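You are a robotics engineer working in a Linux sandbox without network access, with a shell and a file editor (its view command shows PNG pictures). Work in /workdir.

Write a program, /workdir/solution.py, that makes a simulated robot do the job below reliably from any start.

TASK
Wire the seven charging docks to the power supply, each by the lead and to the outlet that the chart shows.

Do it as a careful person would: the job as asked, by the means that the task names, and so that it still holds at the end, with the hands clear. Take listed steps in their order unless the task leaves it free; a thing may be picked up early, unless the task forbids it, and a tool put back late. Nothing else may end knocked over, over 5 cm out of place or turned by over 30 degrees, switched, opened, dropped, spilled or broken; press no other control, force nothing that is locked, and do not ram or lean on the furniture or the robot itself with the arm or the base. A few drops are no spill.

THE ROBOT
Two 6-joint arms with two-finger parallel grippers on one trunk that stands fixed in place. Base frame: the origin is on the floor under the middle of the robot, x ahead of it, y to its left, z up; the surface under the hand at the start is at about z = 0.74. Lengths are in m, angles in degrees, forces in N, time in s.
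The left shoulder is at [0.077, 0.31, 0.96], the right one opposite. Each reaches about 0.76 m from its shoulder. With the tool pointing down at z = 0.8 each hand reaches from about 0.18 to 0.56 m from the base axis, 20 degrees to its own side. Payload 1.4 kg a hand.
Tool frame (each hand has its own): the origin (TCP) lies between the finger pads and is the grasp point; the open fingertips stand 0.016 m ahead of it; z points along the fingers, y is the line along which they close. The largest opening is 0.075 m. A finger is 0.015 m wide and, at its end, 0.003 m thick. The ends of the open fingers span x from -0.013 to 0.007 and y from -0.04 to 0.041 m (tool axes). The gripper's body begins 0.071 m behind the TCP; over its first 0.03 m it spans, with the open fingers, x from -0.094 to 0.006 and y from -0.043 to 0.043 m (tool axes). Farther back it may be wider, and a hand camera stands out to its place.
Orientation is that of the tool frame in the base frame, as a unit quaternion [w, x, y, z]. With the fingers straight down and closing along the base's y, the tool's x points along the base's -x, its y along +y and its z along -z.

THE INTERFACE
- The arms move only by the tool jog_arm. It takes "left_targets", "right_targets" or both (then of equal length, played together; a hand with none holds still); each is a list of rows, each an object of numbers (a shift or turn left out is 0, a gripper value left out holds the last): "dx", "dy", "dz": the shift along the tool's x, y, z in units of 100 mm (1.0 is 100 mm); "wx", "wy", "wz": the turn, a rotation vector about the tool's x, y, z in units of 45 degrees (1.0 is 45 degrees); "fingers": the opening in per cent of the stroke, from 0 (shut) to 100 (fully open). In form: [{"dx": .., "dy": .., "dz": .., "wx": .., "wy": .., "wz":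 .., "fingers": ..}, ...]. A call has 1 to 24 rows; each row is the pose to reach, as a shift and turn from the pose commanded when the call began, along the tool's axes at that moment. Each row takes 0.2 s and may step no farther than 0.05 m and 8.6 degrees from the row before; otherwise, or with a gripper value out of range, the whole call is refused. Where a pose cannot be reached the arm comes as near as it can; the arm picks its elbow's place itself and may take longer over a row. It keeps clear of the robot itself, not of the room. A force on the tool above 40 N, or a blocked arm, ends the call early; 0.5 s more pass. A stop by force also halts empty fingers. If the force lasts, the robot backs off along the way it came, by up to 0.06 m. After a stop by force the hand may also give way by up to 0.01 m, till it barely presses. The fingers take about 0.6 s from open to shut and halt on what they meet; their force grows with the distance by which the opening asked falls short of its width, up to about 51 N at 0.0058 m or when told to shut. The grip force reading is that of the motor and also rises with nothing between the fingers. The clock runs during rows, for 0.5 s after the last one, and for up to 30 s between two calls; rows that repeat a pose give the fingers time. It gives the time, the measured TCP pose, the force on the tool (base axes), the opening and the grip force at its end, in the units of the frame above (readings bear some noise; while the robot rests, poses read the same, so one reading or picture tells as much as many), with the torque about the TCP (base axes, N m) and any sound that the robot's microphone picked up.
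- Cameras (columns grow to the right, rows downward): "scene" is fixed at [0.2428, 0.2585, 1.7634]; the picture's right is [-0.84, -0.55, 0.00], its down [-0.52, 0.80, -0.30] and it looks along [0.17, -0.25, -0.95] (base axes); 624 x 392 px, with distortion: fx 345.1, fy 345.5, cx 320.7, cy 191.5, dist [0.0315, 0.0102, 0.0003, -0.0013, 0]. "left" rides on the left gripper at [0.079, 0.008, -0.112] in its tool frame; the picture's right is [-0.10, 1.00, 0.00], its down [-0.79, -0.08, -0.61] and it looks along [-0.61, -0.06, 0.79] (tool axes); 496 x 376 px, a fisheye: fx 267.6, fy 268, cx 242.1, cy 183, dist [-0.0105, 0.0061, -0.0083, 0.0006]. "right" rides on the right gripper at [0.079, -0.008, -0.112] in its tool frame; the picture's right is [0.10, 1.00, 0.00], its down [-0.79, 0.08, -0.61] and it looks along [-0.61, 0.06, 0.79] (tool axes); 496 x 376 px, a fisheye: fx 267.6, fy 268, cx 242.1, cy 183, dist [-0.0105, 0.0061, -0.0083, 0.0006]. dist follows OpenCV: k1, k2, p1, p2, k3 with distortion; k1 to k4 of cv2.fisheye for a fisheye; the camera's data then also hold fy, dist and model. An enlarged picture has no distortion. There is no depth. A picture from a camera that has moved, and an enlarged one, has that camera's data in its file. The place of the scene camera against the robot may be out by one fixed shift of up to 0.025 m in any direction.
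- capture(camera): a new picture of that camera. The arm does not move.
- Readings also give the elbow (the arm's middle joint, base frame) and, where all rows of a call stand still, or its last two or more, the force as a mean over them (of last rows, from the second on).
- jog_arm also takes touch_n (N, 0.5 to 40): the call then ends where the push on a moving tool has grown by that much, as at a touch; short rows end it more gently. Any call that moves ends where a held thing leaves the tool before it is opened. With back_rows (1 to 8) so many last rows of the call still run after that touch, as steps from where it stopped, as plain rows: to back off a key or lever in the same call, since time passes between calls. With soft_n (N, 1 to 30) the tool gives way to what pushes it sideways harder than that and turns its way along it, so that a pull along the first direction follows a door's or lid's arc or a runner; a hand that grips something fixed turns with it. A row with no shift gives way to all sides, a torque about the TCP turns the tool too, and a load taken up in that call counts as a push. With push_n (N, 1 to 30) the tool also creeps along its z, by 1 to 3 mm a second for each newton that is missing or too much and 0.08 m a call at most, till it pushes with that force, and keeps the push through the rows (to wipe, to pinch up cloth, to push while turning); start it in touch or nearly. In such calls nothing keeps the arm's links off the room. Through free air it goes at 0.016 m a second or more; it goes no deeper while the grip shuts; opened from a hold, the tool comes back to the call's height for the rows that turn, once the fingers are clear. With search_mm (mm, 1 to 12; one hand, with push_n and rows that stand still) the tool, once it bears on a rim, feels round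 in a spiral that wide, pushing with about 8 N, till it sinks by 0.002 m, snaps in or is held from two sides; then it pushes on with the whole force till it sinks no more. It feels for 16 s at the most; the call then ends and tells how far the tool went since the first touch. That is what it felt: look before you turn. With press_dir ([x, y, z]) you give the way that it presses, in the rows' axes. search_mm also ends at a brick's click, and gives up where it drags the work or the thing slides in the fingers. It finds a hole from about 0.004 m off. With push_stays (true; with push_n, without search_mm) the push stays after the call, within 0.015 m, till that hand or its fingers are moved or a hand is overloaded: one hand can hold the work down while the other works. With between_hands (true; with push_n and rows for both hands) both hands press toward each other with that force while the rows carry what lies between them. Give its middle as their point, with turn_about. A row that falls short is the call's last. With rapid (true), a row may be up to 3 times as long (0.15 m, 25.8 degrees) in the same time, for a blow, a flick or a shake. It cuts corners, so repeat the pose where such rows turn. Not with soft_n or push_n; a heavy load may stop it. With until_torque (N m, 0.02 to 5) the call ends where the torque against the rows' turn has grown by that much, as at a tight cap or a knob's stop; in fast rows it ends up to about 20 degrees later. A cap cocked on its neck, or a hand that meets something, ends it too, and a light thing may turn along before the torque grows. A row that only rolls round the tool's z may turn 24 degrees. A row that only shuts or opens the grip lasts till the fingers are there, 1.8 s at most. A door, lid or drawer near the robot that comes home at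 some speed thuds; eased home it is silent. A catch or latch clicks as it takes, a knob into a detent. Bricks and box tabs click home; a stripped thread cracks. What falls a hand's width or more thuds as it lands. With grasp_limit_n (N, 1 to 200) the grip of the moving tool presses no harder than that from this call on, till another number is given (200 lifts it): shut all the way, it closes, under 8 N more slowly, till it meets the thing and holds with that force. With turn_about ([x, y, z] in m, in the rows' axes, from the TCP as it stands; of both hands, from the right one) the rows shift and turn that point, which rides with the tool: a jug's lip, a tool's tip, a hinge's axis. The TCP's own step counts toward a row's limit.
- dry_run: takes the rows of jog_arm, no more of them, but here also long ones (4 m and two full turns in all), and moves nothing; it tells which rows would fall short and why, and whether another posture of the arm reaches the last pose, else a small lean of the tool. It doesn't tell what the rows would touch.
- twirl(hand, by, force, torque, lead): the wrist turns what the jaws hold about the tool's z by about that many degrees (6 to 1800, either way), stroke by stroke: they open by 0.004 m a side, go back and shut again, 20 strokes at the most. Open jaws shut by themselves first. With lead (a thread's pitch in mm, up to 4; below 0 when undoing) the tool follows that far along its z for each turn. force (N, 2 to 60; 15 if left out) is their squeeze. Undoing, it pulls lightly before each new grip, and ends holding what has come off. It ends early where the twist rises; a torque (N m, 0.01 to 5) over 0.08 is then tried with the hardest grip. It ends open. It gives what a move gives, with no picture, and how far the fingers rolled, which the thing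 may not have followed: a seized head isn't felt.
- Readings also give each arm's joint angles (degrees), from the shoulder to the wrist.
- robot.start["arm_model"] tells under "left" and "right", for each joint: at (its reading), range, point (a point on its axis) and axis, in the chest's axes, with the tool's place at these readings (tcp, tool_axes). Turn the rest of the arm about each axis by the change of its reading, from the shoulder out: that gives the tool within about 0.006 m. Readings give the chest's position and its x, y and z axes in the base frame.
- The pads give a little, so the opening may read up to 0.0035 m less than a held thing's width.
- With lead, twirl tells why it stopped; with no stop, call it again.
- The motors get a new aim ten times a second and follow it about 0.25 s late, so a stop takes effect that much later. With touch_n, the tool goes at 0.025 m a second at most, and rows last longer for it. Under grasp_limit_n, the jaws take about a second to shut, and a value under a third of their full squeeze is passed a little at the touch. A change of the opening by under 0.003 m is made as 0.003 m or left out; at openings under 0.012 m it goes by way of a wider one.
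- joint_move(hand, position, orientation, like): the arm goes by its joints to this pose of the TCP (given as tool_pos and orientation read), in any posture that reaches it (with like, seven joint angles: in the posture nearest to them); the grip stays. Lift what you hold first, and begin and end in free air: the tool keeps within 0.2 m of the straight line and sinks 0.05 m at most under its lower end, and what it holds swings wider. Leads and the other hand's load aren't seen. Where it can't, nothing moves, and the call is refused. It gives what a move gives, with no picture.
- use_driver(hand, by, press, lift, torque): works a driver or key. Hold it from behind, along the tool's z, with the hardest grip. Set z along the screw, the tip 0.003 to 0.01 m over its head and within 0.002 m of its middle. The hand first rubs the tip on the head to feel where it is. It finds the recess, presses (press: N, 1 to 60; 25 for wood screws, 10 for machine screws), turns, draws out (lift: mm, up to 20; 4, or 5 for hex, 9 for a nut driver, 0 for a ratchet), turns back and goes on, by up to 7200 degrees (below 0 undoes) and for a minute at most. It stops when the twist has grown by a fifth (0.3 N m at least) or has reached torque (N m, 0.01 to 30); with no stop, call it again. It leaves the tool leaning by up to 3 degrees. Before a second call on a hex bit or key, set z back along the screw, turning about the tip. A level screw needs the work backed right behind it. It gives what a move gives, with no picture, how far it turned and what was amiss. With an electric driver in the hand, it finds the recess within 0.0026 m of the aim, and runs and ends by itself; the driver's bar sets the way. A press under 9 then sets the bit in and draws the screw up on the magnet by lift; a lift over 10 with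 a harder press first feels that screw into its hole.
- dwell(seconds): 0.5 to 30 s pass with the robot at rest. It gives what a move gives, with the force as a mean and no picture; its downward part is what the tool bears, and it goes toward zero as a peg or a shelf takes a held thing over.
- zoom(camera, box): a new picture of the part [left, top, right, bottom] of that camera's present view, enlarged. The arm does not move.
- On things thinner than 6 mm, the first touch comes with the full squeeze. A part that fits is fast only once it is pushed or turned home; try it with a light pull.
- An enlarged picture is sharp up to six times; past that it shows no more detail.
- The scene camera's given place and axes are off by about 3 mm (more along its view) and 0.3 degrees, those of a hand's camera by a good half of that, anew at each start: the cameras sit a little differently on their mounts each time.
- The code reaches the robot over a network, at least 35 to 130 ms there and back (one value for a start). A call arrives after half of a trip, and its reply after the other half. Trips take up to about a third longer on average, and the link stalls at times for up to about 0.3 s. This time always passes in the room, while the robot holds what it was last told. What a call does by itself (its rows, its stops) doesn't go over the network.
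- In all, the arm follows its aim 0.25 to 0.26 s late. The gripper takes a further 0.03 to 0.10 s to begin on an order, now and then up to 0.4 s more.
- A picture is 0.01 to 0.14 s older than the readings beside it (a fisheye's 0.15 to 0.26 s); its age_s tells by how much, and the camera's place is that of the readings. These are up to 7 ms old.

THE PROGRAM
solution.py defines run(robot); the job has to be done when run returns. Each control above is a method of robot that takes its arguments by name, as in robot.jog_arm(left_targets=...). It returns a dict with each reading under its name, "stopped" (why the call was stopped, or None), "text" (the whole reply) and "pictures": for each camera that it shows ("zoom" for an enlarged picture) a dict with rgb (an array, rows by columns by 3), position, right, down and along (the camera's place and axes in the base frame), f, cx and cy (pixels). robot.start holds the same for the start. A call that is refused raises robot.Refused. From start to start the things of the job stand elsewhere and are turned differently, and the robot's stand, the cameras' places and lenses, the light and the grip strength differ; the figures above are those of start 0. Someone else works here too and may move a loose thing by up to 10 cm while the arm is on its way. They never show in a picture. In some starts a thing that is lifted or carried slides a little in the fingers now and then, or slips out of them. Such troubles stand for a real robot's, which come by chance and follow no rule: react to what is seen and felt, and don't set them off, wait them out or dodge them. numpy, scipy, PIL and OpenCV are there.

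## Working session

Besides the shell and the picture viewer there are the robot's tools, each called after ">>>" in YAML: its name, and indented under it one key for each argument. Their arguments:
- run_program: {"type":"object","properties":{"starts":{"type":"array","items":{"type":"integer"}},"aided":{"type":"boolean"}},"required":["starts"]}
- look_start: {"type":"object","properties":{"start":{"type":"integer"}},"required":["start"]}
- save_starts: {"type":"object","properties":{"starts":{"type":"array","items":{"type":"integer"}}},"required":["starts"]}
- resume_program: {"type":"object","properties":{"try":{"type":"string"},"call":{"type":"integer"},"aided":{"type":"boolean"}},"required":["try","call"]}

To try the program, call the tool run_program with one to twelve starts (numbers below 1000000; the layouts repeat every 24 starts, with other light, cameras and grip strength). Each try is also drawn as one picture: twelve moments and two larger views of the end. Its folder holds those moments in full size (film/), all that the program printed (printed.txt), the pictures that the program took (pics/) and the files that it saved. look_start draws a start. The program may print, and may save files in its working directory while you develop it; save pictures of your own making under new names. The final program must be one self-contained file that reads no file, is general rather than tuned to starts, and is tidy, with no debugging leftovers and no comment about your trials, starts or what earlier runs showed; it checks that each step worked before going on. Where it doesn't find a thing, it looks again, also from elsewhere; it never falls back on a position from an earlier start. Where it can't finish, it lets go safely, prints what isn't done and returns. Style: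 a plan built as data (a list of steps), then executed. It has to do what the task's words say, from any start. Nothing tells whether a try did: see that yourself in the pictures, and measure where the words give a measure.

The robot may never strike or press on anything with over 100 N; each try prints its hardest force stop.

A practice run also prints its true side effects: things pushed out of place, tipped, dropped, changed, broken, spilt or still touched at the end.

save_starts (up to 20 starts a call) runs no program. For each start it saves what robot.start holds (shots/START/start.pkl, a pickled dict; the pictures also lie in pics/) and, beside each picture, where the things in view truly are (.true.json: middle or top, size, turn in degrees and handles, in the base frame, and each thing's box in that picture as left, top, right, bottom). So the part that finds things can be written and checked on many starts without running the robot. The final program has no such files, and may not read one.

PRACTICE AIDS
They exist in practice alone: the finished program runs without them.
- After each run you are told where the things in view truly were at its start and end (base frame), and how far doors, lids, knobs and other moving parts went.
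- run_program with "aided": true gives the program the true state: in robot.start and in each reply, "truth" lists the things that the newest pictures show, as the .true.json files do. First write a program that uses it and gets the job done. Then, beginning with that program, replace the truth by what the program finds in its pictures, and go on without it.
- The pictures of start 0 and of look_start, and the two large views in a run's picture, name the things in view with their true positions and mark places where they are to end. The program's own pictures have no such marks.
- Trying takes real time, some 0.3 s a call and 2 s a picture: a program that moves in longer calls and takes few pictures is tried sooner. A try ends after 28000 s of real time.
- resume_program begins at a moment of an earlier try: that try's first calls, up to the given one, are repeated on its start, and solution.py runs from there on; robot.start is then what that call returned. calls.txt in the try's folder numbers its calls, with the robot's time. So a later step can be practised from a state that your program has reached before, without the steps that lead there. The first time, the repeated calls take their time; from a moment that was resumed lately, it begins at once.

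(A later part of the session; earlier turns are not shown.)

View /workdir/v/a.png

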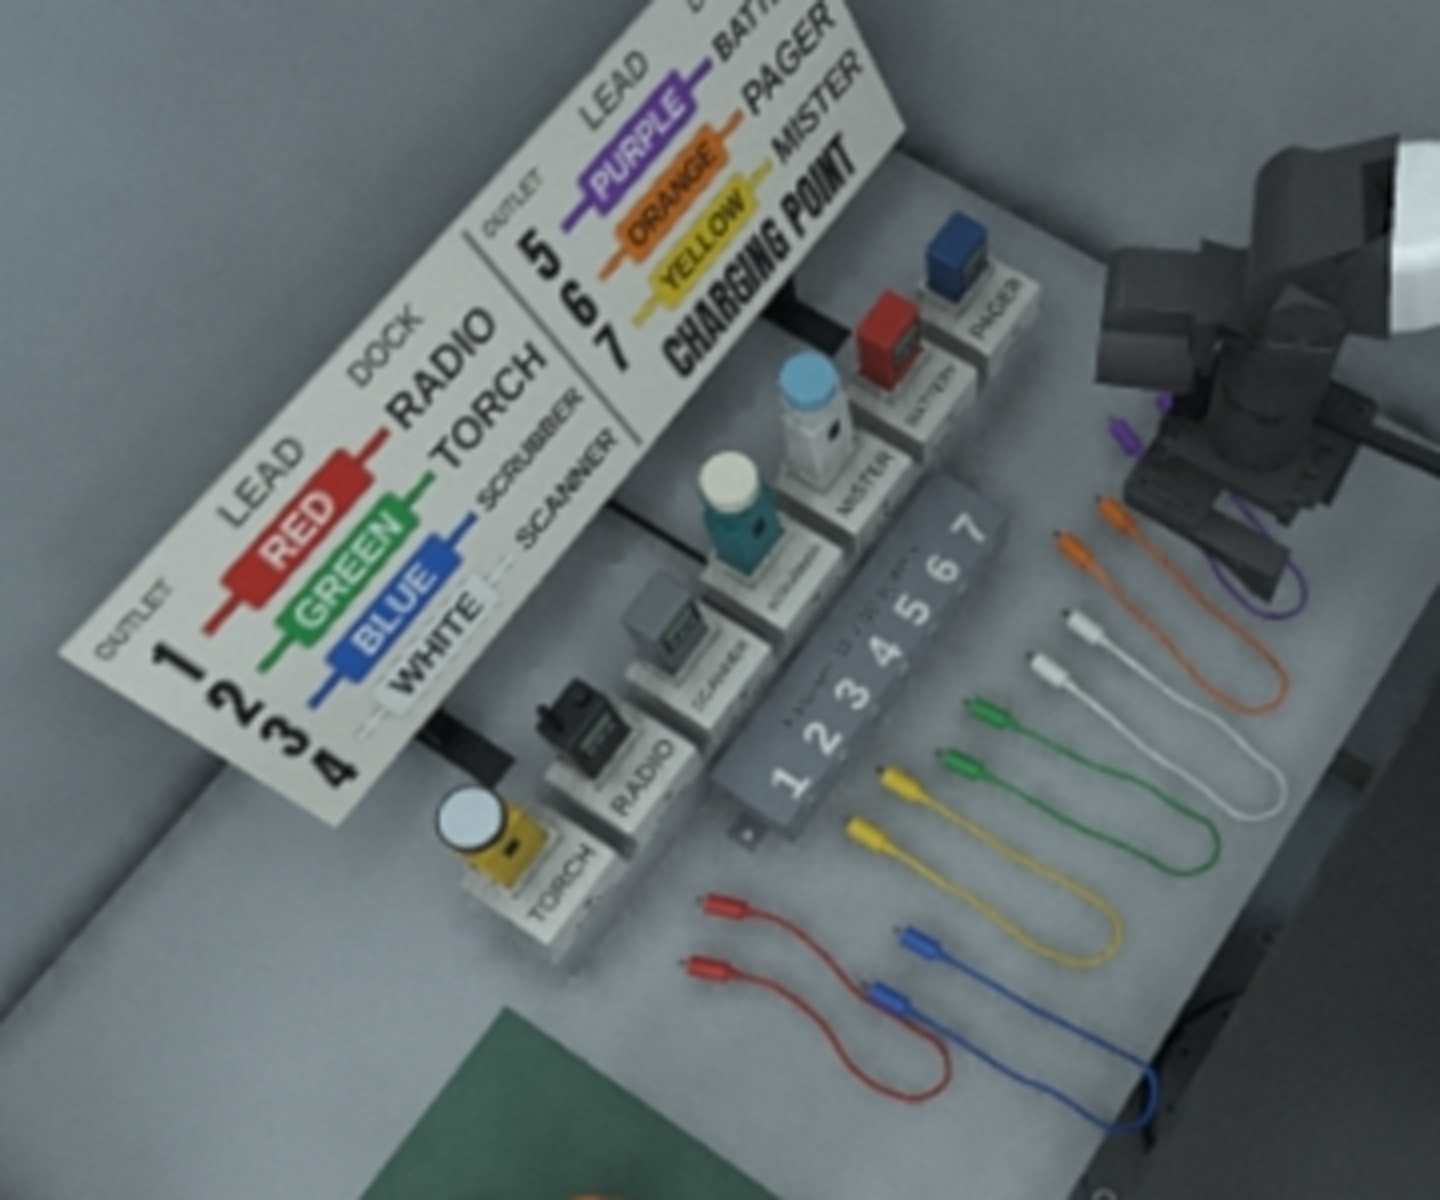

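View /workdir/v/scenes0.png

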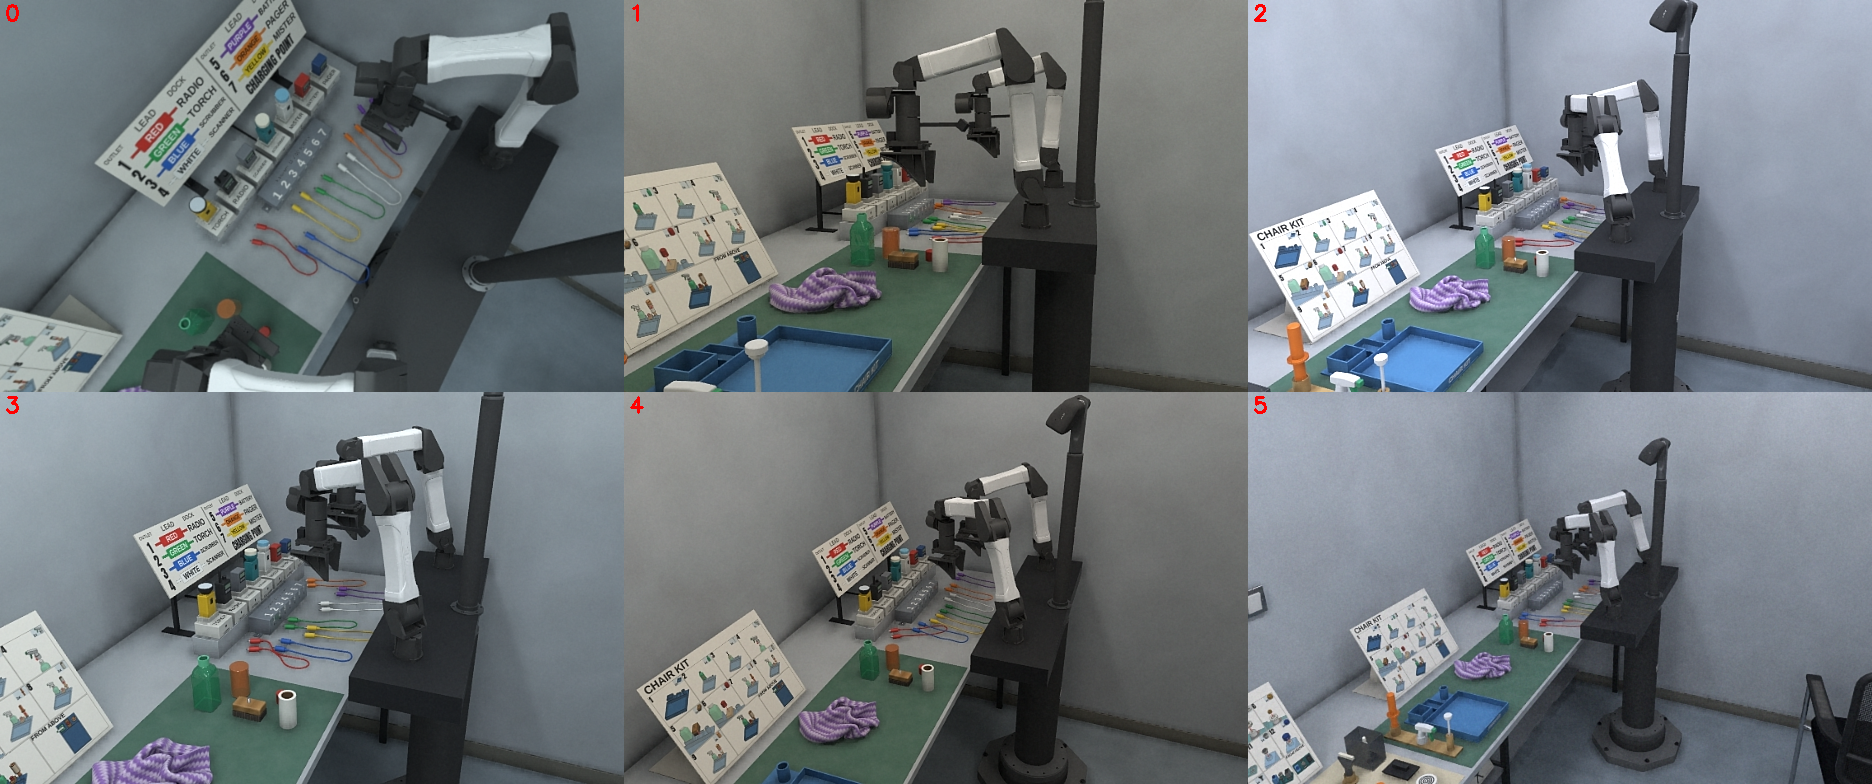

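View /workdir/v/scenes1.png

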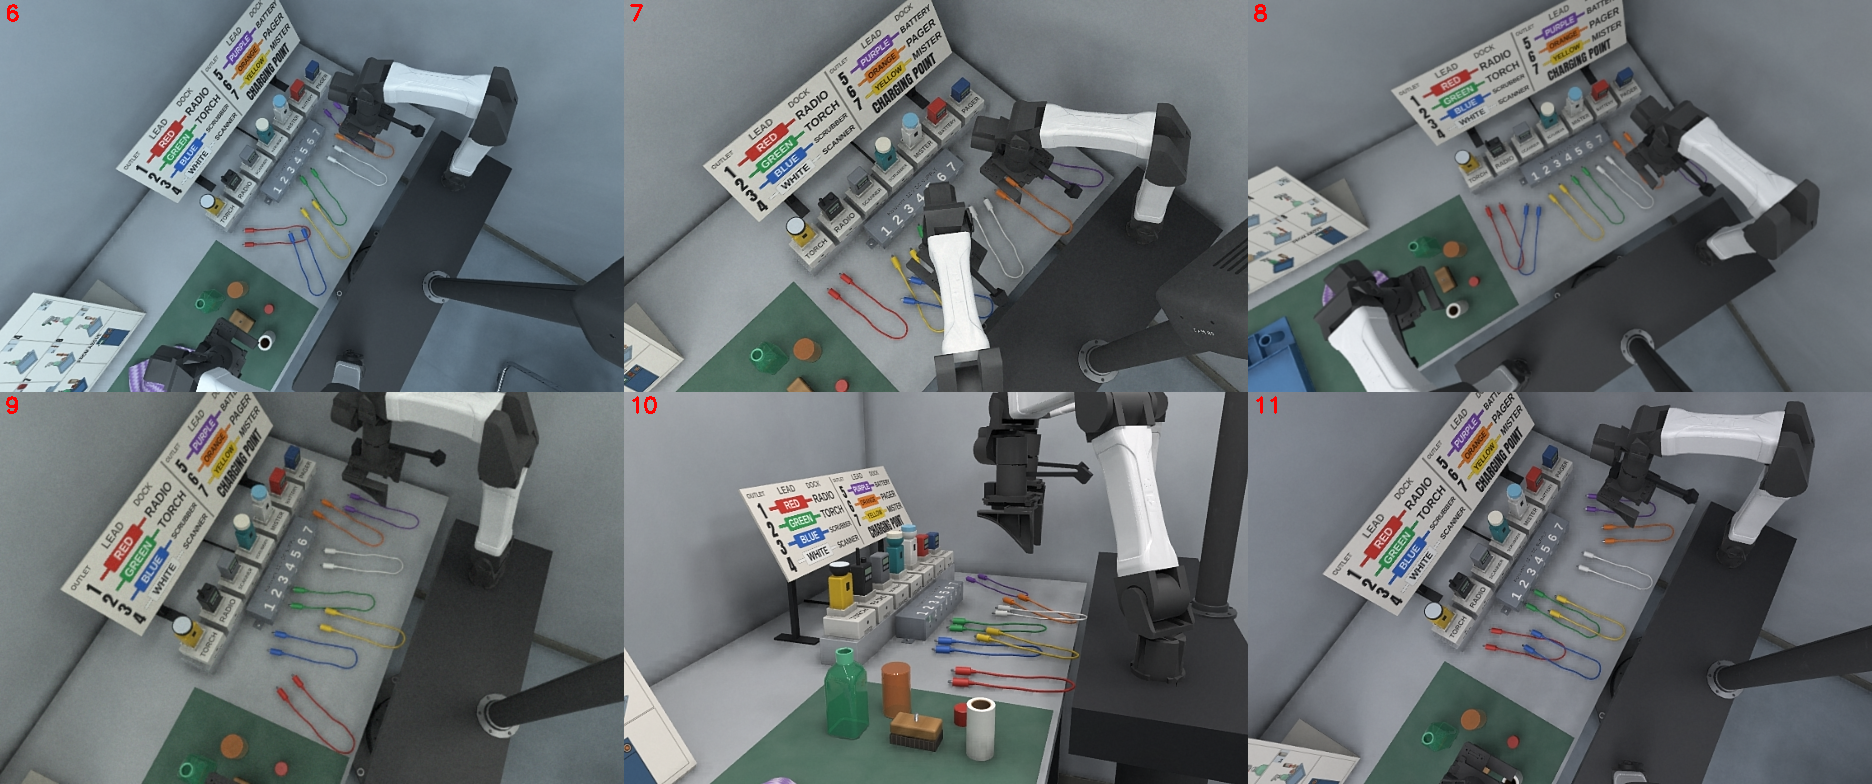

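View /workdir/v/scenes2.png

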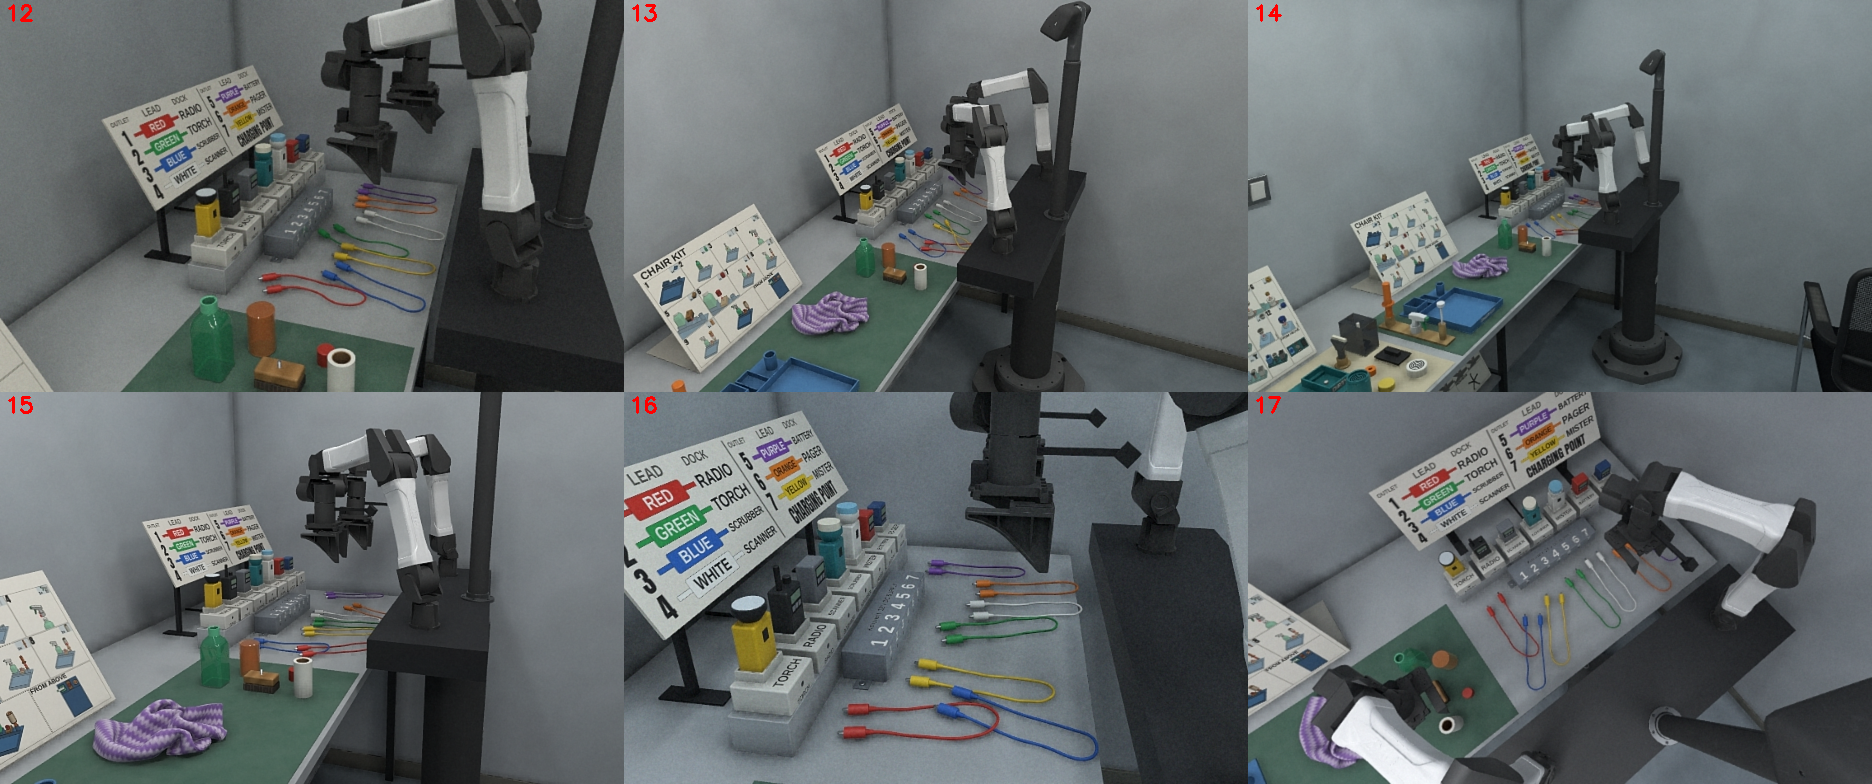

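View /workdir/v/scenes3.png

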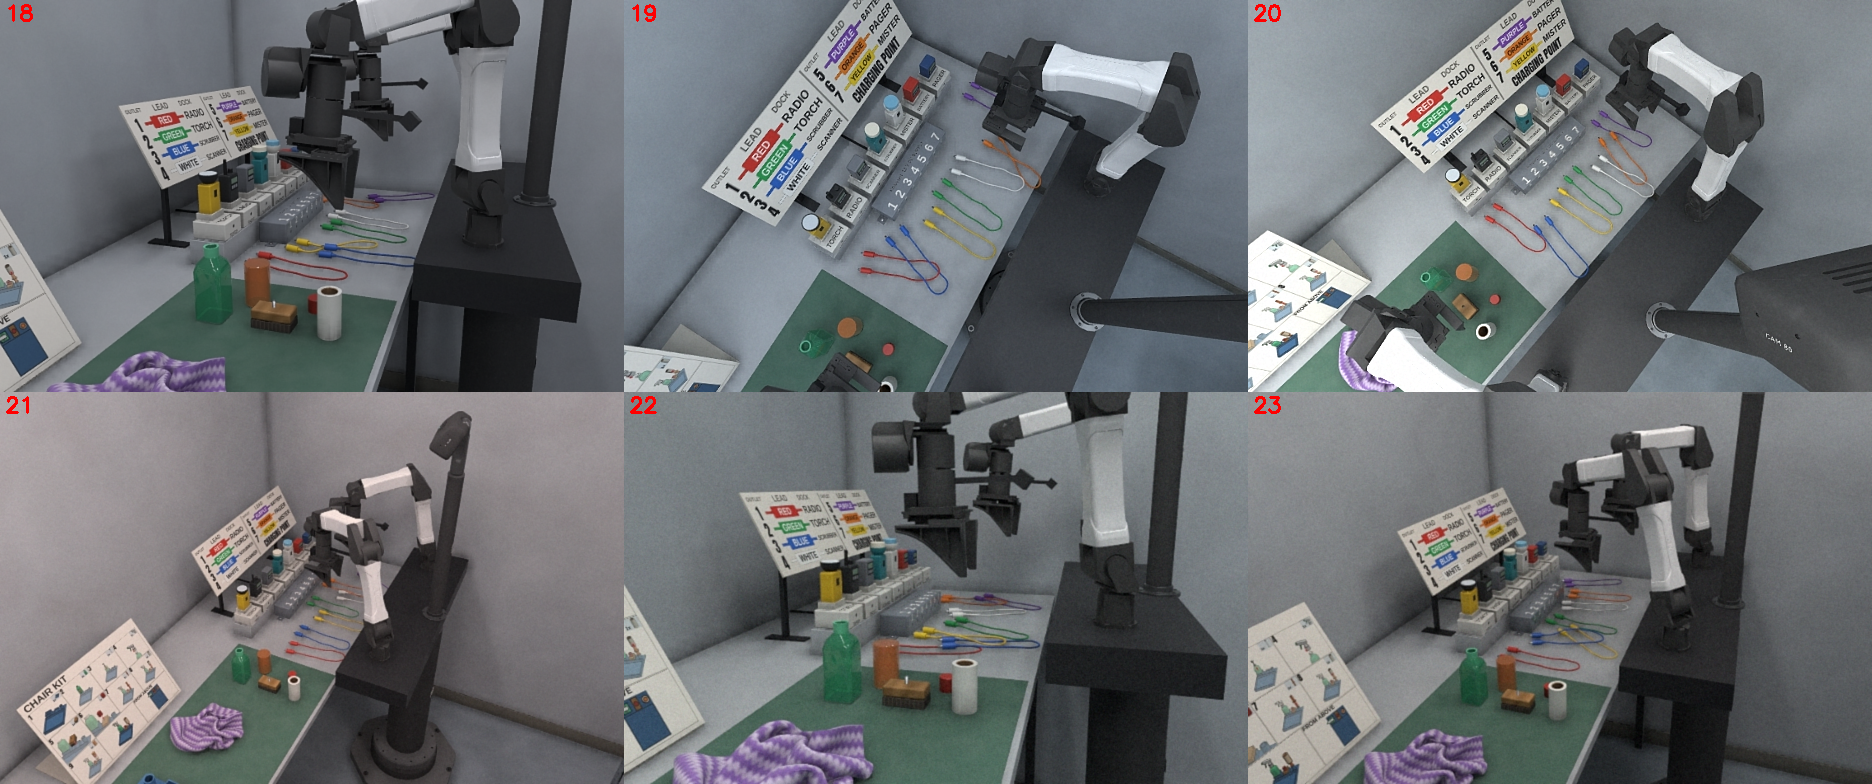

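```bash
cd /workdir; python3 -c "
import json,pickle,numpy as np
for i in range(24):
    s=pickle.load(open(f'shots/{i}/start.pkl','rb'))
    print(i,s['left_tool_pos'],s['right_tool_pos'],s['chest position'],s['chest axes'][0],s['pictures']['scene']['position'],s['pictures']['left']['f'],s['pictures']['left']['rgb'].shape)
    th={}
    for c in ['scene','left','right']:
        for t in json.load(open(f'shots/{i}/pics/000_{c}.true.json'))['things']:
            th[(t['name'],tuple(t.get('centre',t.get('top',[]))))]=t
    print('   ',[(k[0].replace(' plug',''),k[1][:2],t.get('yaw')) for k,t in sorted(th.items(),key=lambda a:-a[0][1][1]) if 'lead' not in k[0]])
"
```

```text
0 [0.2691, 0.4484, 0.9959] [0.2907, -0.1607, 0.9755] [-0.0001, 0.0, 0.9601] [1.0, 0.0004, 0.0] [0.2428 0.2585 1.7634] 267.6 (376, 496, 3)
    [('red', (0.491, 0.24), 111.0), ('red', (0.508, 0.196), 111.0), ('blue', (0.37, 0.186), 94.0), ('blue', (0.373, 0.141), 94.0), ('yellow', (0.451, 0.094), 91.0), ('yellow', (0.452, 0.048), 91.0), ('green', (0.423, 0.01), 96.0), ('green', (0.427, -0.036), 96.0), ('white', (0.407, -0.091), 84.0), ('white', (0.403, -0.137), 84.0)]
1 [0.3075, 0.3739, 0.9722] [0.2612, -0.2934, 0.9743] [-0.0001, -0.0001, 0.9603] [1.0, 0.0004, 0.0] [-0.0583  1.5268  1.1671] 267.6 (376, 496, 3)
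    [('red', (0.346, 0.116), 122.0), ('red', (0.37, 0.077), 122.0), ('blue', (0.455, 0.042), 111.0), ('blue', (0.471, -0.001), 111.0), ('yellow', (0.404, -0.044), 93.0), ('yellow', (0.405, -0.091), 91.0), ('green', (0.464, -0.128), 80.0), ('green', (0.456, -0.174), 80.0), ('white', (0.391, -0.215), 90.0), ('white', (0.391, -0.261), 90.0)]
2 [0.2706, 0.0133, 1.0033] [0.3112, -0.2421, 0.9753] [-0.0001, -0.0001, 0.9601] [1.0, 0.0004, 0.0] [-0.3387  1.8019  1.4701] 267.6 (376, 496, 3)
    [('red', (0.466, 0.199), 112.0), ('red', (0.483, 0.156), 112.0), ('blue', (0.365, 0.063), 80.0), ('blue', (0.362, 0.045), 90.0), ('yellow', (0.449, -0.008), 79.0), ('yellow', (0.439, -0.053), 78.0), ('green', (0.395, -0.097), 86.0), ('green', (0.392, -0.143), 86.0), ('white', (0.371, -0.186), 90.0), ('white', (0.37, -0.232), 90.0)]
3 [0.304, 0.1353, 0.9754] [0.3067, -0.1277, 1.0079] [0.0, 0.0001, 0.96] [1.0, 0.0, 0.0] [-0.098   1.3851  1.5157] 267.6 (376, 496, 3)
    [('red', (0.499, 0.228), 113.0), ('blue', (0.431, 0.203), 92.0), ('red', (0.517, 0.185), 113.0), ('blue', (0.433, 0.157), 92.0), ('yellow', (0.381, 0.102), 103.0), ('green', (0.456, 0.072), 101.0), ('yellow', (0.391, 0.057), 103.0), ('green', (0.465, 0.027), 101.0), ('white', (0.393, -0.076), 114.0), ('white', (0.412, -0.118), 114.0)]
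4 [0.3187, 0.0932, 0.9772] [0.2974, -0.1485, 0.9748] [0.0001, -0.0, 0.96] [1.0, 0.0004, 0.0] [-0.2404  1.7843  1.786 ] 267.6 (376, 496, 3)
    [('red', (0.506, 0.245), 122.0), ('red', (0.533, 0.208), 124.0), ('blue', (0.454, 0.179), 82.0), ('blue', (0.451, 0.13), 80.0), ('yellow', (0.415, 0.092), 81.0), ('yellow', (0.408, 0.046), 81.0), ('green', (0.408, 0.003), 81.0), ('green', (0.401, -0.042), 81.0), ('white', (0.426, -0.099), 78.0), ('white', (0.417, -0.144), 78.0)]
5 [0.2971, 0.1539, 0.9748] [0.3126, -0.1141, 0.9758] [0.0001, -0.0002, 0.96] [1.0, 0.0004, 0.0] [-0.5531  2.334   1.8577] 267.6 (376, 496, 3)
    [('red', (0.408, 0.288), 111.0), ('blue', (0.527, 0.258), 103.0), ('red', (0.422, 0.243), 112.0), ('blue', (0.539, 0.213), 103.0), ('yellow', (0.375, 0.104), 97.0), ('yellow', (0.381, 0.058), 97.0), ('green', (0.397, 0.021), 90.0), ('green', (0.397, -0.025), 90.0), ('white', (0.378, -0.083), 108.0), ('white', (0.403, -0.121), 107.0)]
6 [0.2961, 0.4041, 0.9733] [0.3099, -0.2432, 0.9749] [-0.0, 0.0001, 0.9601] [1.0, 0.0004, 0.0] [0.2525 0.1546 1.8207] 267.6 (376, 496, 3)
    [('red', (0.497, 0.195), 124.0), ('red', (0.523, 0.156), 124.0), ('blue', (0.393, 0.103), 53.0), ('blue', (0.365, 0.068), 55.0), ('yellow', (0.402, 0.011), 69.0), ('yellow', (0.385, -0.032), 69.0), ('green', (0.466, -0.082), 68.0), ('green', (0.449, -0.124), 68.0), ('white', (0.424, -0.198), 92.0), ('white', (0.426, -0.244), 92.0)]
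7 [0.2567, 0.0891, 1.0025] [0.2966, -0.1511, 0.9752] [0.0001, 0.0, 0.96] [1.0, 0.0004, 0.0] [0.1281 0.3031 2.0589] 267.6 (376, 496, 3)
    [('red', (0.501, 0.293), 97.0), ('red', (0.507, 0.247), 97.0), ('blue', (0.356, 0.178), 124.0), ('yellow', (0.447, 0.134), 72.0), ('blue', (0.379, 0.132), 117.0), ('yellow', (0.426, 0.089), 73.0), ('green', (0.458, 0.032), 64.0), ('green', (0.437, -0.008), 64.0), ('white', (0.398, -0.098), 70.0), ('white', (0.383, -0.141), 70.0)]
8 [0.299, 0.3974, 0.9717] [0.2896, -0.2714, 0.975] [-0.0001, -0.0, 0.9602] [1.0, 0.0, 0.0] [0.2496 0.0505 1.8073] 267.6 (376, 496, 3)
    [('red', (0.498, 0.184), 85.0), ('red', (0.484, 0.142), 88.0), ('blue', (0.441, 0.08), 56.0), ('blue', (0.418, 0.047), 55.0), ('yellow', (0.431, -0.015), 102.0), ('yellow', (0.44, -0.06), 102.0), ('green', (0.444, -0.108), 100.0), ('green', (0.452, -0.153), 100.0), ('white', (0.432, -0.198), 106.0), ('white', (0.445, -0.242), 106.0)]
9 [0.3086, 0.3703, 0.9739] [0.3317, -0.3688, 0.9754] [-0.0001, -0.0, 0.9602] [1.0, 0.0, 0.0] [0.246  0.2318 1.7788] 267.6 (376, 496, 3)
    [('red', (0.398, 0.125), 63.0), ('red', (0.377, 0.083), 63.0), ('blue', (0.456, 0.039), 101.0), ('blue', (0.465, -0.006), 101.0), ('yellow', (0.366, -0.068), 97.0), ('green', (0.459, -0.092), 106.0), ('yellow', (0.372, -0.113), 97.0), ('green', (0.472, -0.136), 106.0), ('white', (0.428, -0.233), 107.0), ('white', (0.442, -0.276), 107.0)]
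10 [0.272, 0.0316, 0.9768] [0.306, -0.2498, 0.9743] [0.0002, -0.0, 0.9601] [1.0, 0.0004, 0.0] [0.1337 1.0151 1.1978] 267.6 (376, 496, 3)
    [('red', (0.367, 0.203), 100.0), ('red', (0.375, 0.158), 100.0), ('blue', (0.441, 0.076), 102.0), ('blue', (0.45, 0.031), 102.0), ('yellow', (0.376, -0.008), 77.0), ('green', (0.448, -0.046), 98.0), ('yellow', (0.365, -0.051), 77.0), ('green', (0.454, -0.091), 98.0), ('white', (0.372, -0.173), 98.0), ('white', (0.373, -0.212), 92.0)]
11 [0.2835, 0.4256, 1.0027] [0.3127, -0.2394, 0.975] [-0.0001, -0.0001, 0.9599] [1.0, 0.0, 0.0] [0.2509 0.2438 1.7898] 267.6 (376, 496, 3)
    [('red', (0.509, 0.2), 108.0), ('red', (0.519, 0.154), 110.0), ('blue', (0.415, 0.154), 89.0), ('blue', (0.419, 0.107), 93.0), ('green', (0.47, 0.049), 91.0), ('yellow', (0.402, 0.033), 94.0), ('green', (0.471, 0.003), 91.0), ('yellow', (0.406, -0.013), 95.0), ('white', (0.396, -0.126), 99.0), ('white', (0.403, -0.171), 99.0)]
12 [0.3034, 0.1404, 0.9756] [0.2516, -0.1012, 1.0087] [-0.0001, 0.0001, 0.9601] [1.0, 0.0004, 0.0] [0.1202 1.0756 1.3336] 267.6 (376, 496, 3)
    [('red', (0.486, 0.26), 125.0), ('red', (0.512, 0.222), 125.0), ('blue', (0.397, 0.178), 70.0), ('blue', (0.381, 0.135), 70.0), ('yellow', (0.397, 0.095), 87.0), ('yellow', (0.394, 0.049), 87.0), ('green', (0.466, 0.003), 54.0), ('green', (0.439, -0.034), 54.0), ('white', (0.396, -0.095), 77.0), ('white', (0.386, -0.14), 77.0)]
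13 [0.267, 0.0511, 0.9777] [0.3307, -0.2163, 0.9744] [0.0001, -0.0, 0.9601] [1.0, 0.0, 0.0] [-0.3536  1.6988  1.7756] 267.6 (376, 496, 3)
    [('red', (0.367, 0.234), 107.0), ('red', (0.374, 0.19), 109.0), ('blue', (0.483, 0.188), 68.0), ('blue', (0.465, 0.146), 68.0), ('yellow', (0.394, 0.068), -108.0), ('yellow', (0.37, 0.028), -140.0), ('green', (0.461, 0.007), 68.0), ('green', (0.443, -0.036), 67.0), ('white', (0.457, -0.093), 71.0), ('white', (0.442, -0.136), 71.0)]
14 [0.2999, 0.1416, 0.975] [0.3045, -0.1335, 0.9756] [0.0, -0.0001, 0.9598] [1.0, 0.0004, 0.0] [-0.639   2.3643  1.7249] 267.6 (376, 496, 3)
    [('red', (0.325, 0.272), 126.0), ('red', (0.346, 0.238), 124.0), ('blue', (0.513, 0.232), 54.0), ('blue', (0.486, 0.195), 54.0), ('yellow', (0.445, 0.094), 48.0), ('yellow', (0.426, 0.051), 52.0), ('green', (0.389, -0.003), 82.0), ('green', (0.382, -0.048), 82.0), ('white', (0.459, -0.092), 109.0), ('white', (0.472, -0.136), 110.0)]
15 [0.3173, 0.0967, 0.9766] [0.2977, -0.148, 0.9753] [0.0002, -0.0001, 0.9599] [1.0, 0.0004, 0.0] [-0.0638  1.4768  1.2287] 267.6 (376, 496, 3)
    [('red', (0.351, 0.27), 126.0), ('blue', (0.503, 0.259), 101.0), ('red', (0.379, 0.233), 126.0), ('blue', (0.511, 0.213), 101.0), ('yellow', (0.401, 0.113), 114.0), ('yellow', (0.419, 0.071), 114.0), ('green', (0.407, 0.018), 102.0), ('green', (0.417, -0.027), 102.0), ('white', (0.442, -0.066), 93.0), ('white', (0.444, -0.112), 93.0)]
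16 [0.2726, 0.0234, 0.9764] [0.2886, -0.2686, 0.9742] [0.0001, 0.0, 0.9601] [1.0, 0.0, 0.0] [0.3135 0.6636 1.2381] 267.6 (376, 496, 3)
    [('red', (0.505, 0.149), 102.0), ('red', (0.515, 0.104), 102.0), ('blue', (0.39, 0.087), 72.0), ('blue', (0.376, 0.045), 74.0), ('yellow', (0.443, 0.027), 88.0), ('yellow', (0.44, -0.018), 86.0), ('green', (0.41, -0.1), 113.0), ('green', (0.428, -0.142), 113.0), ('white', (0.373, -0.189), 105.0), ('white', (0.384, -0.233), 105.0)]
17 [0.2887, 0.4229, 0.9711] [0.2826, -0.178, 1.0041] [-0.0, -0.0002, 0.9599] [1.0, 0.0, 0.0] [0.1476 0.1637 1.7721] 267.6 (376, 496, 3)
    [('red', (0.492, 0.193), 87.0), ('red', (0.509, 0.143), 88.0), ('blue', (0.403, 0.126), 60.0), ('blue', (0.379, 0.088), 58.0), ('yellow', (0.417, 0.035), 59.0), ('yellow', (0.393, -0.005), 59.0), ('green', (0.421, -0.056), 93.0), ('green', (0.424, -0.102), 93.0), ('white', (0.434, -0.145), 88.0), ('white', (0.432, -0.191), 88.0)]
18 [0.2717, 0.4551, 0.9716] [0.3079, -0.1258, 0.9758] [-0.0, 0.0, 0.9599] [1.0, 0.0, 0.0] [0.08   1.2257 1.1991] 267.6 (376, 496, 3)
    [('red', (0.515, 0.268), 83.0), ('red', (0.51, 0.223), 83.0), ('blue', (0.385, 0.177), 92.0), ('yellow', (0.466, 0.166), 79.0), ('blue', (0.386, 0.132), 92.0), ('yellow', (0.457, 0.12), 79.0), ('green', (0.432, -0.001), 77.0), ('green', (0.421, -0.045), 77.0), ('white', (0.442, -0.09), 79.0), ('white', (0.434, -0.135), 79.0)]
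19 [0.2998, 0.3937, 0.9747] [0.2793, -0.278, 0.9742] [-0.0, 0.0001, 0.9599] [1.0, 0.0, 0.0] [0.2601 0.166  1.8141] 267.6 (376, 496, 3)
    [('red', (0.49, 0.184), 110.0), ('red', (0.507, 0.142), 111.0), ('blue', (0.474, 0.084), 75.0), ('blue', (0.456, 0.038), 69.0), ('yellow', (0.403, -0.013), 87.0), ('yellow', (0.401, -0.059), 87.0), ('green', (0.425, -0.1), 85.0), ('green', (0.421, -0.146), 85.0), ('white', (0.413, -0.189), 99.0), ('white', (0.423, -0.234), 104.0)]
20 [0.3071, 0.3759, 0.9719] [0.3347, -0.3681, 0.9748] [-0.0001, -0.0001, 0.9601] [1.0, 0.0, 0.0] [0.1634 0.1284 1.8181] 267.6 (376, 496, 3)
    [('red', (0.519, 0.114), 104.0), ('red', (0.53, 0.069), 104.0), ('blue', (0.382, 0.037), 82.0), ('blue', (0.376, -0.008), 82.0), ('yellow', (0.404, -0.064), 98.0), ('yellow', (0.41, -0.11), 98.0), ('green', (0.425, -0.153), 92.0), ('green', (0.426, -0.199), 92.0), ('white', (0.381, -0.247), 101.0), ('white', (0.387, -0.29), 95.0)]
21 [0.3157, 0.1023, 0.9759] [0.3039, -0.1343, 0.9752] [-0.0001, 0.0, 0.9598] [1.0, 0.0004, 0.0] [-0.335   1.5829  2.08  ] 267.6 (376, 496, 3)
    [('red', (0.4, 0.304), 100.0), ('red', (0.408, 0.258), 100.0), ('blue', (0.416, 0.203), 89.0), ('blue', (0.415, 0.157), 89.0), ('yellow', (0.389, 0.084), 92.0), ('yellow', (0.391, 0.038), 92.0), ('green', (0.458, 0.009), 89.0), ('green', (0.458, -0.037), 89.0), ('white', (0.364, -0.08), 104.0), ('white', (0.375, -0.124), 104.0)]
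22 [0.286, 0.4218, 0.9707] [0.2911, -0.1634, 0.9744] [0.0001, -0.0001, 0.9601] [1.0, 0.0004, 0.0] [0.1305 1.2005 1.1039] 267.6 (376, 496, 3)
    [('red', (0.497, 0.215), 108.0), ('red', (0.511, 0.171), 108.0), ('blue', (0.383, 0.142), 107.0), ('blue', (0.396, 0.097), 107.0), ('yellow', (0.465, 0.081), 82.0), ('yellow', (0.458, 0.035), 81.0), ('green', (0.422, -0.038), 67.0), ('green', (0.404, -0.08), 67.0), ('white', (0.428, -0.133), 117.0), ('white', (0.448, -0.174), 117.0)]
23 [0.3162, 0.1057, 0.9757] [0.2485, -0.1087, 1.0277] [0.0001, -0.0001, 0.9601] [1.0, 0.0, 0.0] [-0.0635  1.4229  1.4543] 267.6 (376, 496, 3)
    [('red', (0.502, 0.295), 89.0), ('red', (0.501, 0.249), 89.0), ('blue', (0.454, 0.188), 113.0), ('blue', (0.472, 0.147), 113.0), ('yellow', (0.407, 0.105), 56.0), ('yellow', (0.381, 0.067), 56.0), ('green', (0.465, 0.047), 74.0), ('green', (0.452, 0.003), 74.0), ('white', (0.451, -0.065), 108.0), ('white', (0.465, -0.108), 108.0)]
```

```bash
cd /workdir; cat > solution.py <<'EOF'
import numpy as np, os, time, pickle
from scipy.spatial.transform import Rotation as Rot

def tool_R(tilt, yaw):
    R0 = np.diag([-1., 1., -1.])
    return Rot.from_euler('z', yaw, degrees=True).as_matrix() @ Rot.from_euler('y', -tilt, degrees=True).as_matrix() @ R0
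def quat(R):
    x, y, z, w = Rot.from_matrix(R).as_quat()
    return [float(w), float(x), float(y), float(z)]
def run(robot):
    print(os.getcwd(), os.listdir('.'), os.path.exists('/workdir/shots'))
    print([m for m in dir(robot) if not m.startswith('_')])
    log = []
    def show(r, t0):
        print('---', round(time.time()-t0,2), r['text'], list(r.get('pictures', {}).keys()))
        if 'truth' in r: print(r['truth'])
        log.append(r)
    t=time.time(); show(robot.zoom(camera='scene', box=[190, 40, 350, 250]), t)
    t=time.time(); show(robot.zoom(camera='scene', box=[190, 150, 290, 250]), t)
    t=time.time(); show(robot.joint_move(hand='right', position=[0.42, -0.06, 0.86], orientation=quat(tool_R(30, 0))), t)
    t=time.time(); show(robot.capture(camera='right'), t)
    t=time.time(); show(robot.zoom(camera='right', box=[160, 100, 330, 230]), t)
    t=time.time(); show(robot.jog_arm(right_targets=[dict(fingers=20)]*3), t)
    t=time.time(); show(robot.joint_move(hand='right', position=[0.44, -0.03, 0.81], orientation=quat(tool_R(30, 0))), t)
    t=time.time(); show(robot.capture(camera='right'), t)
    t=time.time(); show(robot.zoom(camera='right', box=[120, 80, 370, 270]), t)
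    t=time.time(); show(robot.zoom(camera='right', box=[200, 130, 283, 193]), t)
    t=time.time(); show(robot.capture(camera='scene'), t)
    pickle.dump(log, open('log.pkl', 'wb'))
EOF
```

```text
(no output)
```

>>> run_program:
  starts: [0]
  aided: true

```text
start 0: the program ran to its end; ended at 5 s after 11 calls; force stops 0; side effects: none; picture: runs/003_start0/film.png
truly, at the start (base frame, m): red lead middle [0.388, 0.211, 0.743]; red plug middle [0.491, 0.24, 0.747], turned 111.0 degrees; red plug middle [0.508, 0.196, 0.747], turned 111.0 degrees; blue lead middle [0.257, 0.156, 0.743]; blue plug middle [0.37, 0.186, 0.747], turned 94.0 degrees; blue plug middle [0.373, 0.141, 0.747], turned 94.0 degrees; yellow lead middle [0.337, 0.069, 0.743]; yellow plug middle [0.451, 0.094, 0.747], turned 91.0 degrees; yellow plug middle [0.452, 0.048, 0.747], turned 91.0 degrees; green lead middle [0.311, -0.025, 0.743]; green plug middle [0.423, 0.01, 0.747], turned 96.0 degrees; green plug middle [0.427, -0.036, 0.747], turned 96.0 degrees; white lead middle [0.291, -0.103, 0.743]; white plug middle [0.407, -0.091, 0.747], turned 84.0 degrees; white plug middle [0.403, -0.137, 0.747], turned 84.0 degrees; orange lead middle [0.329, -0.184, 0.743]
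truly, at the end (base frame, m): red lead middle [0.388, 0.211, 0.743]; red plug middle [0.491, 0.24, 0.747], turned 111.0 degrees; red plug middle [0.508, 0.196, 0.747], turned 111.0 degrees; blue lead middle [0.257, 0.156, 0.743]; blue plug middle [0.37, 0.186, 0.747], turned 94.0 degrees; blue plug middle [0.373, 0.141, 0.747], turned 94.0 degrees; yellow lead middle [0.337, 0.069, 0.743]; yellow plug middle [0.451, 0.094, 0.747], turned 91.0 degrees; yellow plug middle [0.452, 0.048, 0.747], turned 91.0 degrees; green lead middle [0.311, -0.025, 0.743]; green plug middle [0.423, 0.01, 0.747], turned 96.0 degrees; green plug middle [0.427, -0.036, 0.747], turned 96.0 degrees; white lead middle [0.291, -0.103, 0.743]; white plug middle [0.407, -0.091, 0.747], turned 84.0 degrees; white plug middle [0.403, -0.137, 0.747], turned 84.0 degrees; orange lead middle [0.329, -0.184, 0.743]
e']
[{'name': 'red lead', 'centre': [0.388, 0.211, 0.743], 'corners': [[0.308, 0.203, 0.742], [0.487, 0.189, 0.747], [0.471, 0.232, 0.747], [0.314, 0.232, 0.742]], 'top_z': 0.747}, {'name': 'red plug', 'centre': [0.491, 0.24, 0.747], 'size': [0.015, 0.015, 0.048], 'yaw': 111.0, 'tilt': 90, 'foot_top_z': [0.74, 0.755]}, {'name': 'red plug', 'centre': [0.508, 0.196, 0.747], 'size': [0.015, 0.015, 0.048], 'yaw': 111.0, 'tilt': 90, 'foot_top_z': [0.74, 0.755]}, {'name': 'blue lead', 'centre': [0.257, 0.156, 0.743], 'corners': [[0.177, 0.166, 0.742], [0.182, 0.129, 0.742], [0.351, 0.139, 0.747], [0.348, 0.185, 0.747]], 'top_z': 0.747}, {'name': 'blue plug', 'centre': [0.37, 0.186, 0.747], 'size': [0.015, 0.015, 0.048], 'yaw': 94.0, 'tilt': 90, 'foot_top_z': [0.74, 0.755]}, {'name': 'blue plug', 'centre': [0.373, 0.141, 0.747], 'size': [0.015, 0.015, 0.048], 'yaw': 94.0, 'tilt': 90, 'foot_top_z':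 [0.74, 0.755]}, {'name': 'yellow lead', 'centre': [0.337, 0.069, 0.743], 'corners': [[0.264, 0.084, 0.742], [0.262, 0.048, 0.742], [0.43, 0.047, 0.747], [0.43, 0.094, 0.747]], 'top_z': 0.747}, {'name': 'yellow plug', 'centre': [0.451, 0.094, 0.747], 'size': [0.015, 0.015, 0.048], 'yaw': 91.0, 'tilt': 90, 'foot_top_z': [0.74, 0.755]}, {'name': 'yellow plug', 'centre': [0.452, 0.048, 0.747], 'size': [0.015, 0.015, 0.048], 'yaw': 91.0, 'tilt': 90, 'foot_top_z': [0.74, 0.755]}, {'name': 'green lead', 'centre': [0.311, -0.025, 0.743], 'corners': [[0.232, -0.018, 0.742], [0.234, -0.05, 0.742], [0.406, -0.038, 0.747], [0.401, 0.007, 0.747]], 'top_z': 0.747}, {'name': 'green plug', 'centre': [0.423, 0.01, 0.747], 'size': [0.015, 0.015, 0.048], 'yaw': 96.0, 'tilt': 90, 'foot_top_z': [0.74, 0.755]}, {'name': 'green plug', 'centre': [0.427, -0.036, 0.747], 'size': [0.015, 0.015, 0.048], 'yaw': 96.0, 'tilt': 90, 'foot_top_z': [0.74, 0.755]}, {'name': 'white lead', 'centre': [0.291, -0.103, 0.743], 'corners': [[0.211, -0.111, 0.742], [0.381, -0.135, 0.747], [0.386, -0.089, 0.747], [0.215, -0.079, 0.742]], 'top_z': 0.747}, {'name': 'white plug', 'centre': [0.407, -0.091, 0.747], 'size': [0.015, 0.015, 0.048], 'yaw': 84.0, 'tilt': 90, 'foot_top_z': [0.74, 0.755]}, {'name': 'white plug', 'centre': [0.403, -0.137, 0.747], 'size': [0.015, 0.015, 0.048], 'yaw': 84.0, 'tilt': 90, 'foot_top_z': [0.74, 0.755]}, {'name': 'orange lead', 'centre': [0.329, -0.184, 0.743], 'corners': [[0.251, -0.185, 0.742], [0.413, -0.228, 0.747], [0.425, -0.183, 0.747], [0.262, -0.15, 0.742]], 'top_z': 0.747}]
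```

```bash
cd /workdir; ls -R runs; grep -v "^\[{'name" runs/003_start0/printed.txt | cut -c1-400 | head -150; cat runs/003_start0/calls.txt
```

```text
runs:
003_start0

runs/003_start0:
calls.txt
film
film.png
log.pkl
pics
printed.txt
solution.py

runs/003_start0/film:
00_0s.png
01_0s.png
02_0s.png
03_5s.png
04_5s.png
05_5s.png
06_5s.png
07_5s.png
08_5s.png
09_5s.png
10_5s.png
11_5s.png

runs/003_start0/pics:
000_left.json
000_left.png
000_right.json
000_right.png
000_scene.json
000_scene.png
001_zoom.json
001_zoom.png
002_zoom.json
002_zoom.png
004_right.json
004_right.png
005_zoom.json
005_zoom.png
008_right.json
008_right.png
009_zoom.json
009_zoom.png
010_zoom.json
010_zoom.png
011_scene.json
011_scene.png
/workdir/runs/003_start0 ['.link', 'solution.py', 'printed.txt', 'pics'] True
['Refused', 'start']
--- 0.78 1.86 times; it has an f, cx and cy of its own ['zoom']
--- 0.78 3.90 times; it has an f, cx and cy of its own ['zoom']
--- 0.52 time_s: 1.4
left_tool_pos: [0.2692, 0.4485, 0.9959]
left_orientation: [-0.009, -0.005, 1.0, 0.003]
left_wrist_force: [0.3, 0.1, 0.4]
left_wrist_torque: [-0.01, 0.01, -0.01]
left_width: 0.075
left_finger_force: 0.2
left_joint angles: [-30.1, 5.4, 0.0, 95.4, 79.8, 90.7, -29.5]
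left_elbow: [0.0989, 0.3231, 1.2229]
right_tool_pos: [0.4011, -0.0667, 0.8587]
right_orientation: [0.215, -0.02, 0.976, -0.007]
right_wrist_force: [0.3, 0.3, 0.8]
right_wrist_torque: [-0.04, 0.1, 0.06]
right_width: 0.075
right_finger_force: 0.1
right_joint angles: [37.1, 25.5, 0.0, 101.8, 32.5, 104.9, 32.1]
right_elbow: [0.167, -0.2191, 1.1979]
chest position: [-0.0001, 0.0001, 0.9601]
chest axes: [[1.0, 0.0, 0.0], [0.0, 1.0, 0.0], [0.0, 0.0, 1.0]] []
--- 0.88 taken ['right']
--- 0.91 2.72 times; it has an f, cx and cy of its own ['zoom']
--- 0.75 time_s: 3.3
left_tool_pos: [0.2693, 0.4483, 0.9959]
left_orientation: [-0.009, -0.005, 1.0, 0.003]
left_wrist_force: [0.4, 0.1, 0.0]
left_mean force: [0.29, 0.05, 0.08]
left_wrist_torque: [-0.01, 0.03, 0.02]
left_width: 0.075
left_finger_force: 0.1
left_joint angles: [-30.0, 5.4, 0.0, 95.5, 79.8, 90.7, -29.5]
left_elbow: [0.099, 0.3219, 1.2227]
right_tool_pos: [0.4192, -0.0582, 0.8641]
right_orientation: [0.256, -0.005, 0.967, 0.005]
right_wrist_force: [0.2, -0.4, 0.9]
right_mean force: [0.31, -0.26, 1.48]
right_wrist_torque: [-0.01, 0.04, 0.07]
right_width: 0.0151
right_finger_force: 0.1
right_joint angles: [37.3, 25.5, 0.0, 101.8, 27.8, 106.9, 32.9]
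right_elbow: [0.1657, -0.219, 1.198]
right joints allow a turn about the tool's z of: [80.0, -160.0]
chest position: [-0.0001, 0.0, 0.9601]
chest axes: [[1.0, 0.0, 0.0], [0.0, 1.0, 0.0], [0.0, 0.0, 1.0]] []
--- 0.48 time_s: 4.2
left_tool_pos: [0.2693, 0.4483, 0.9959]
left_orientation: [-0.009, -0.005, 1.0, 0.003]
left_wrist_force: [0.5, 0.2, -0.2]
left_wrist_torque: [-0.01, 0.01, 0.0]
left_width: 0.075
left_finger_force: 0.0
left_joint angles: [-30.0, 5.4, 0.0, 95.5, 79.8, 90.7, -29.5]
left_elbow: [0.099, 0.3219, 1.2227]
right_tool_pos: [0.4295, -0.0391, 0.8076]
right_orientation: [0.239, -0.008, 0.971, -0.008]
right_wrist_force: [-4.9, -3.8, -0.4]
right_wrist_torque: [-0.07, 0.1, 0.08]
right_width: 0.0151
right_finger_force: 0.0
right_joint angles: [38.5, 36.7, 0.0, 97.4, 23.9, 107.4, 34.2]
right_elbow: [0.199, -0.189, 1.1719]
chest position: [-0.0001, 0.0, 0.9601]
chest axes: [[1.0, 0.0, 0.0], [0.0, 1.0, 0.0], [0.0, 0.0, 1.0]] []
--- 0.87 taken ['right']
--- 0.96 1.73 times; it has an f, cx and cy of its own ['zoom']
--- 0.84 5.84 times; it has an f, cx and cy of its own ['zoom']
--- 0.68 taken ['scene']
1 0.1 s zoom
2 0.2 s zoom
3 1.4 s joint_move
4 1.5 s capture
5 1.6 s zoom
6 3.3 s jog_arm
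7 4.2 s joint_move
8 4.4 s capture
9 4.5 s zoom
10 4.7 s zoom
11 4.8 s capture
```

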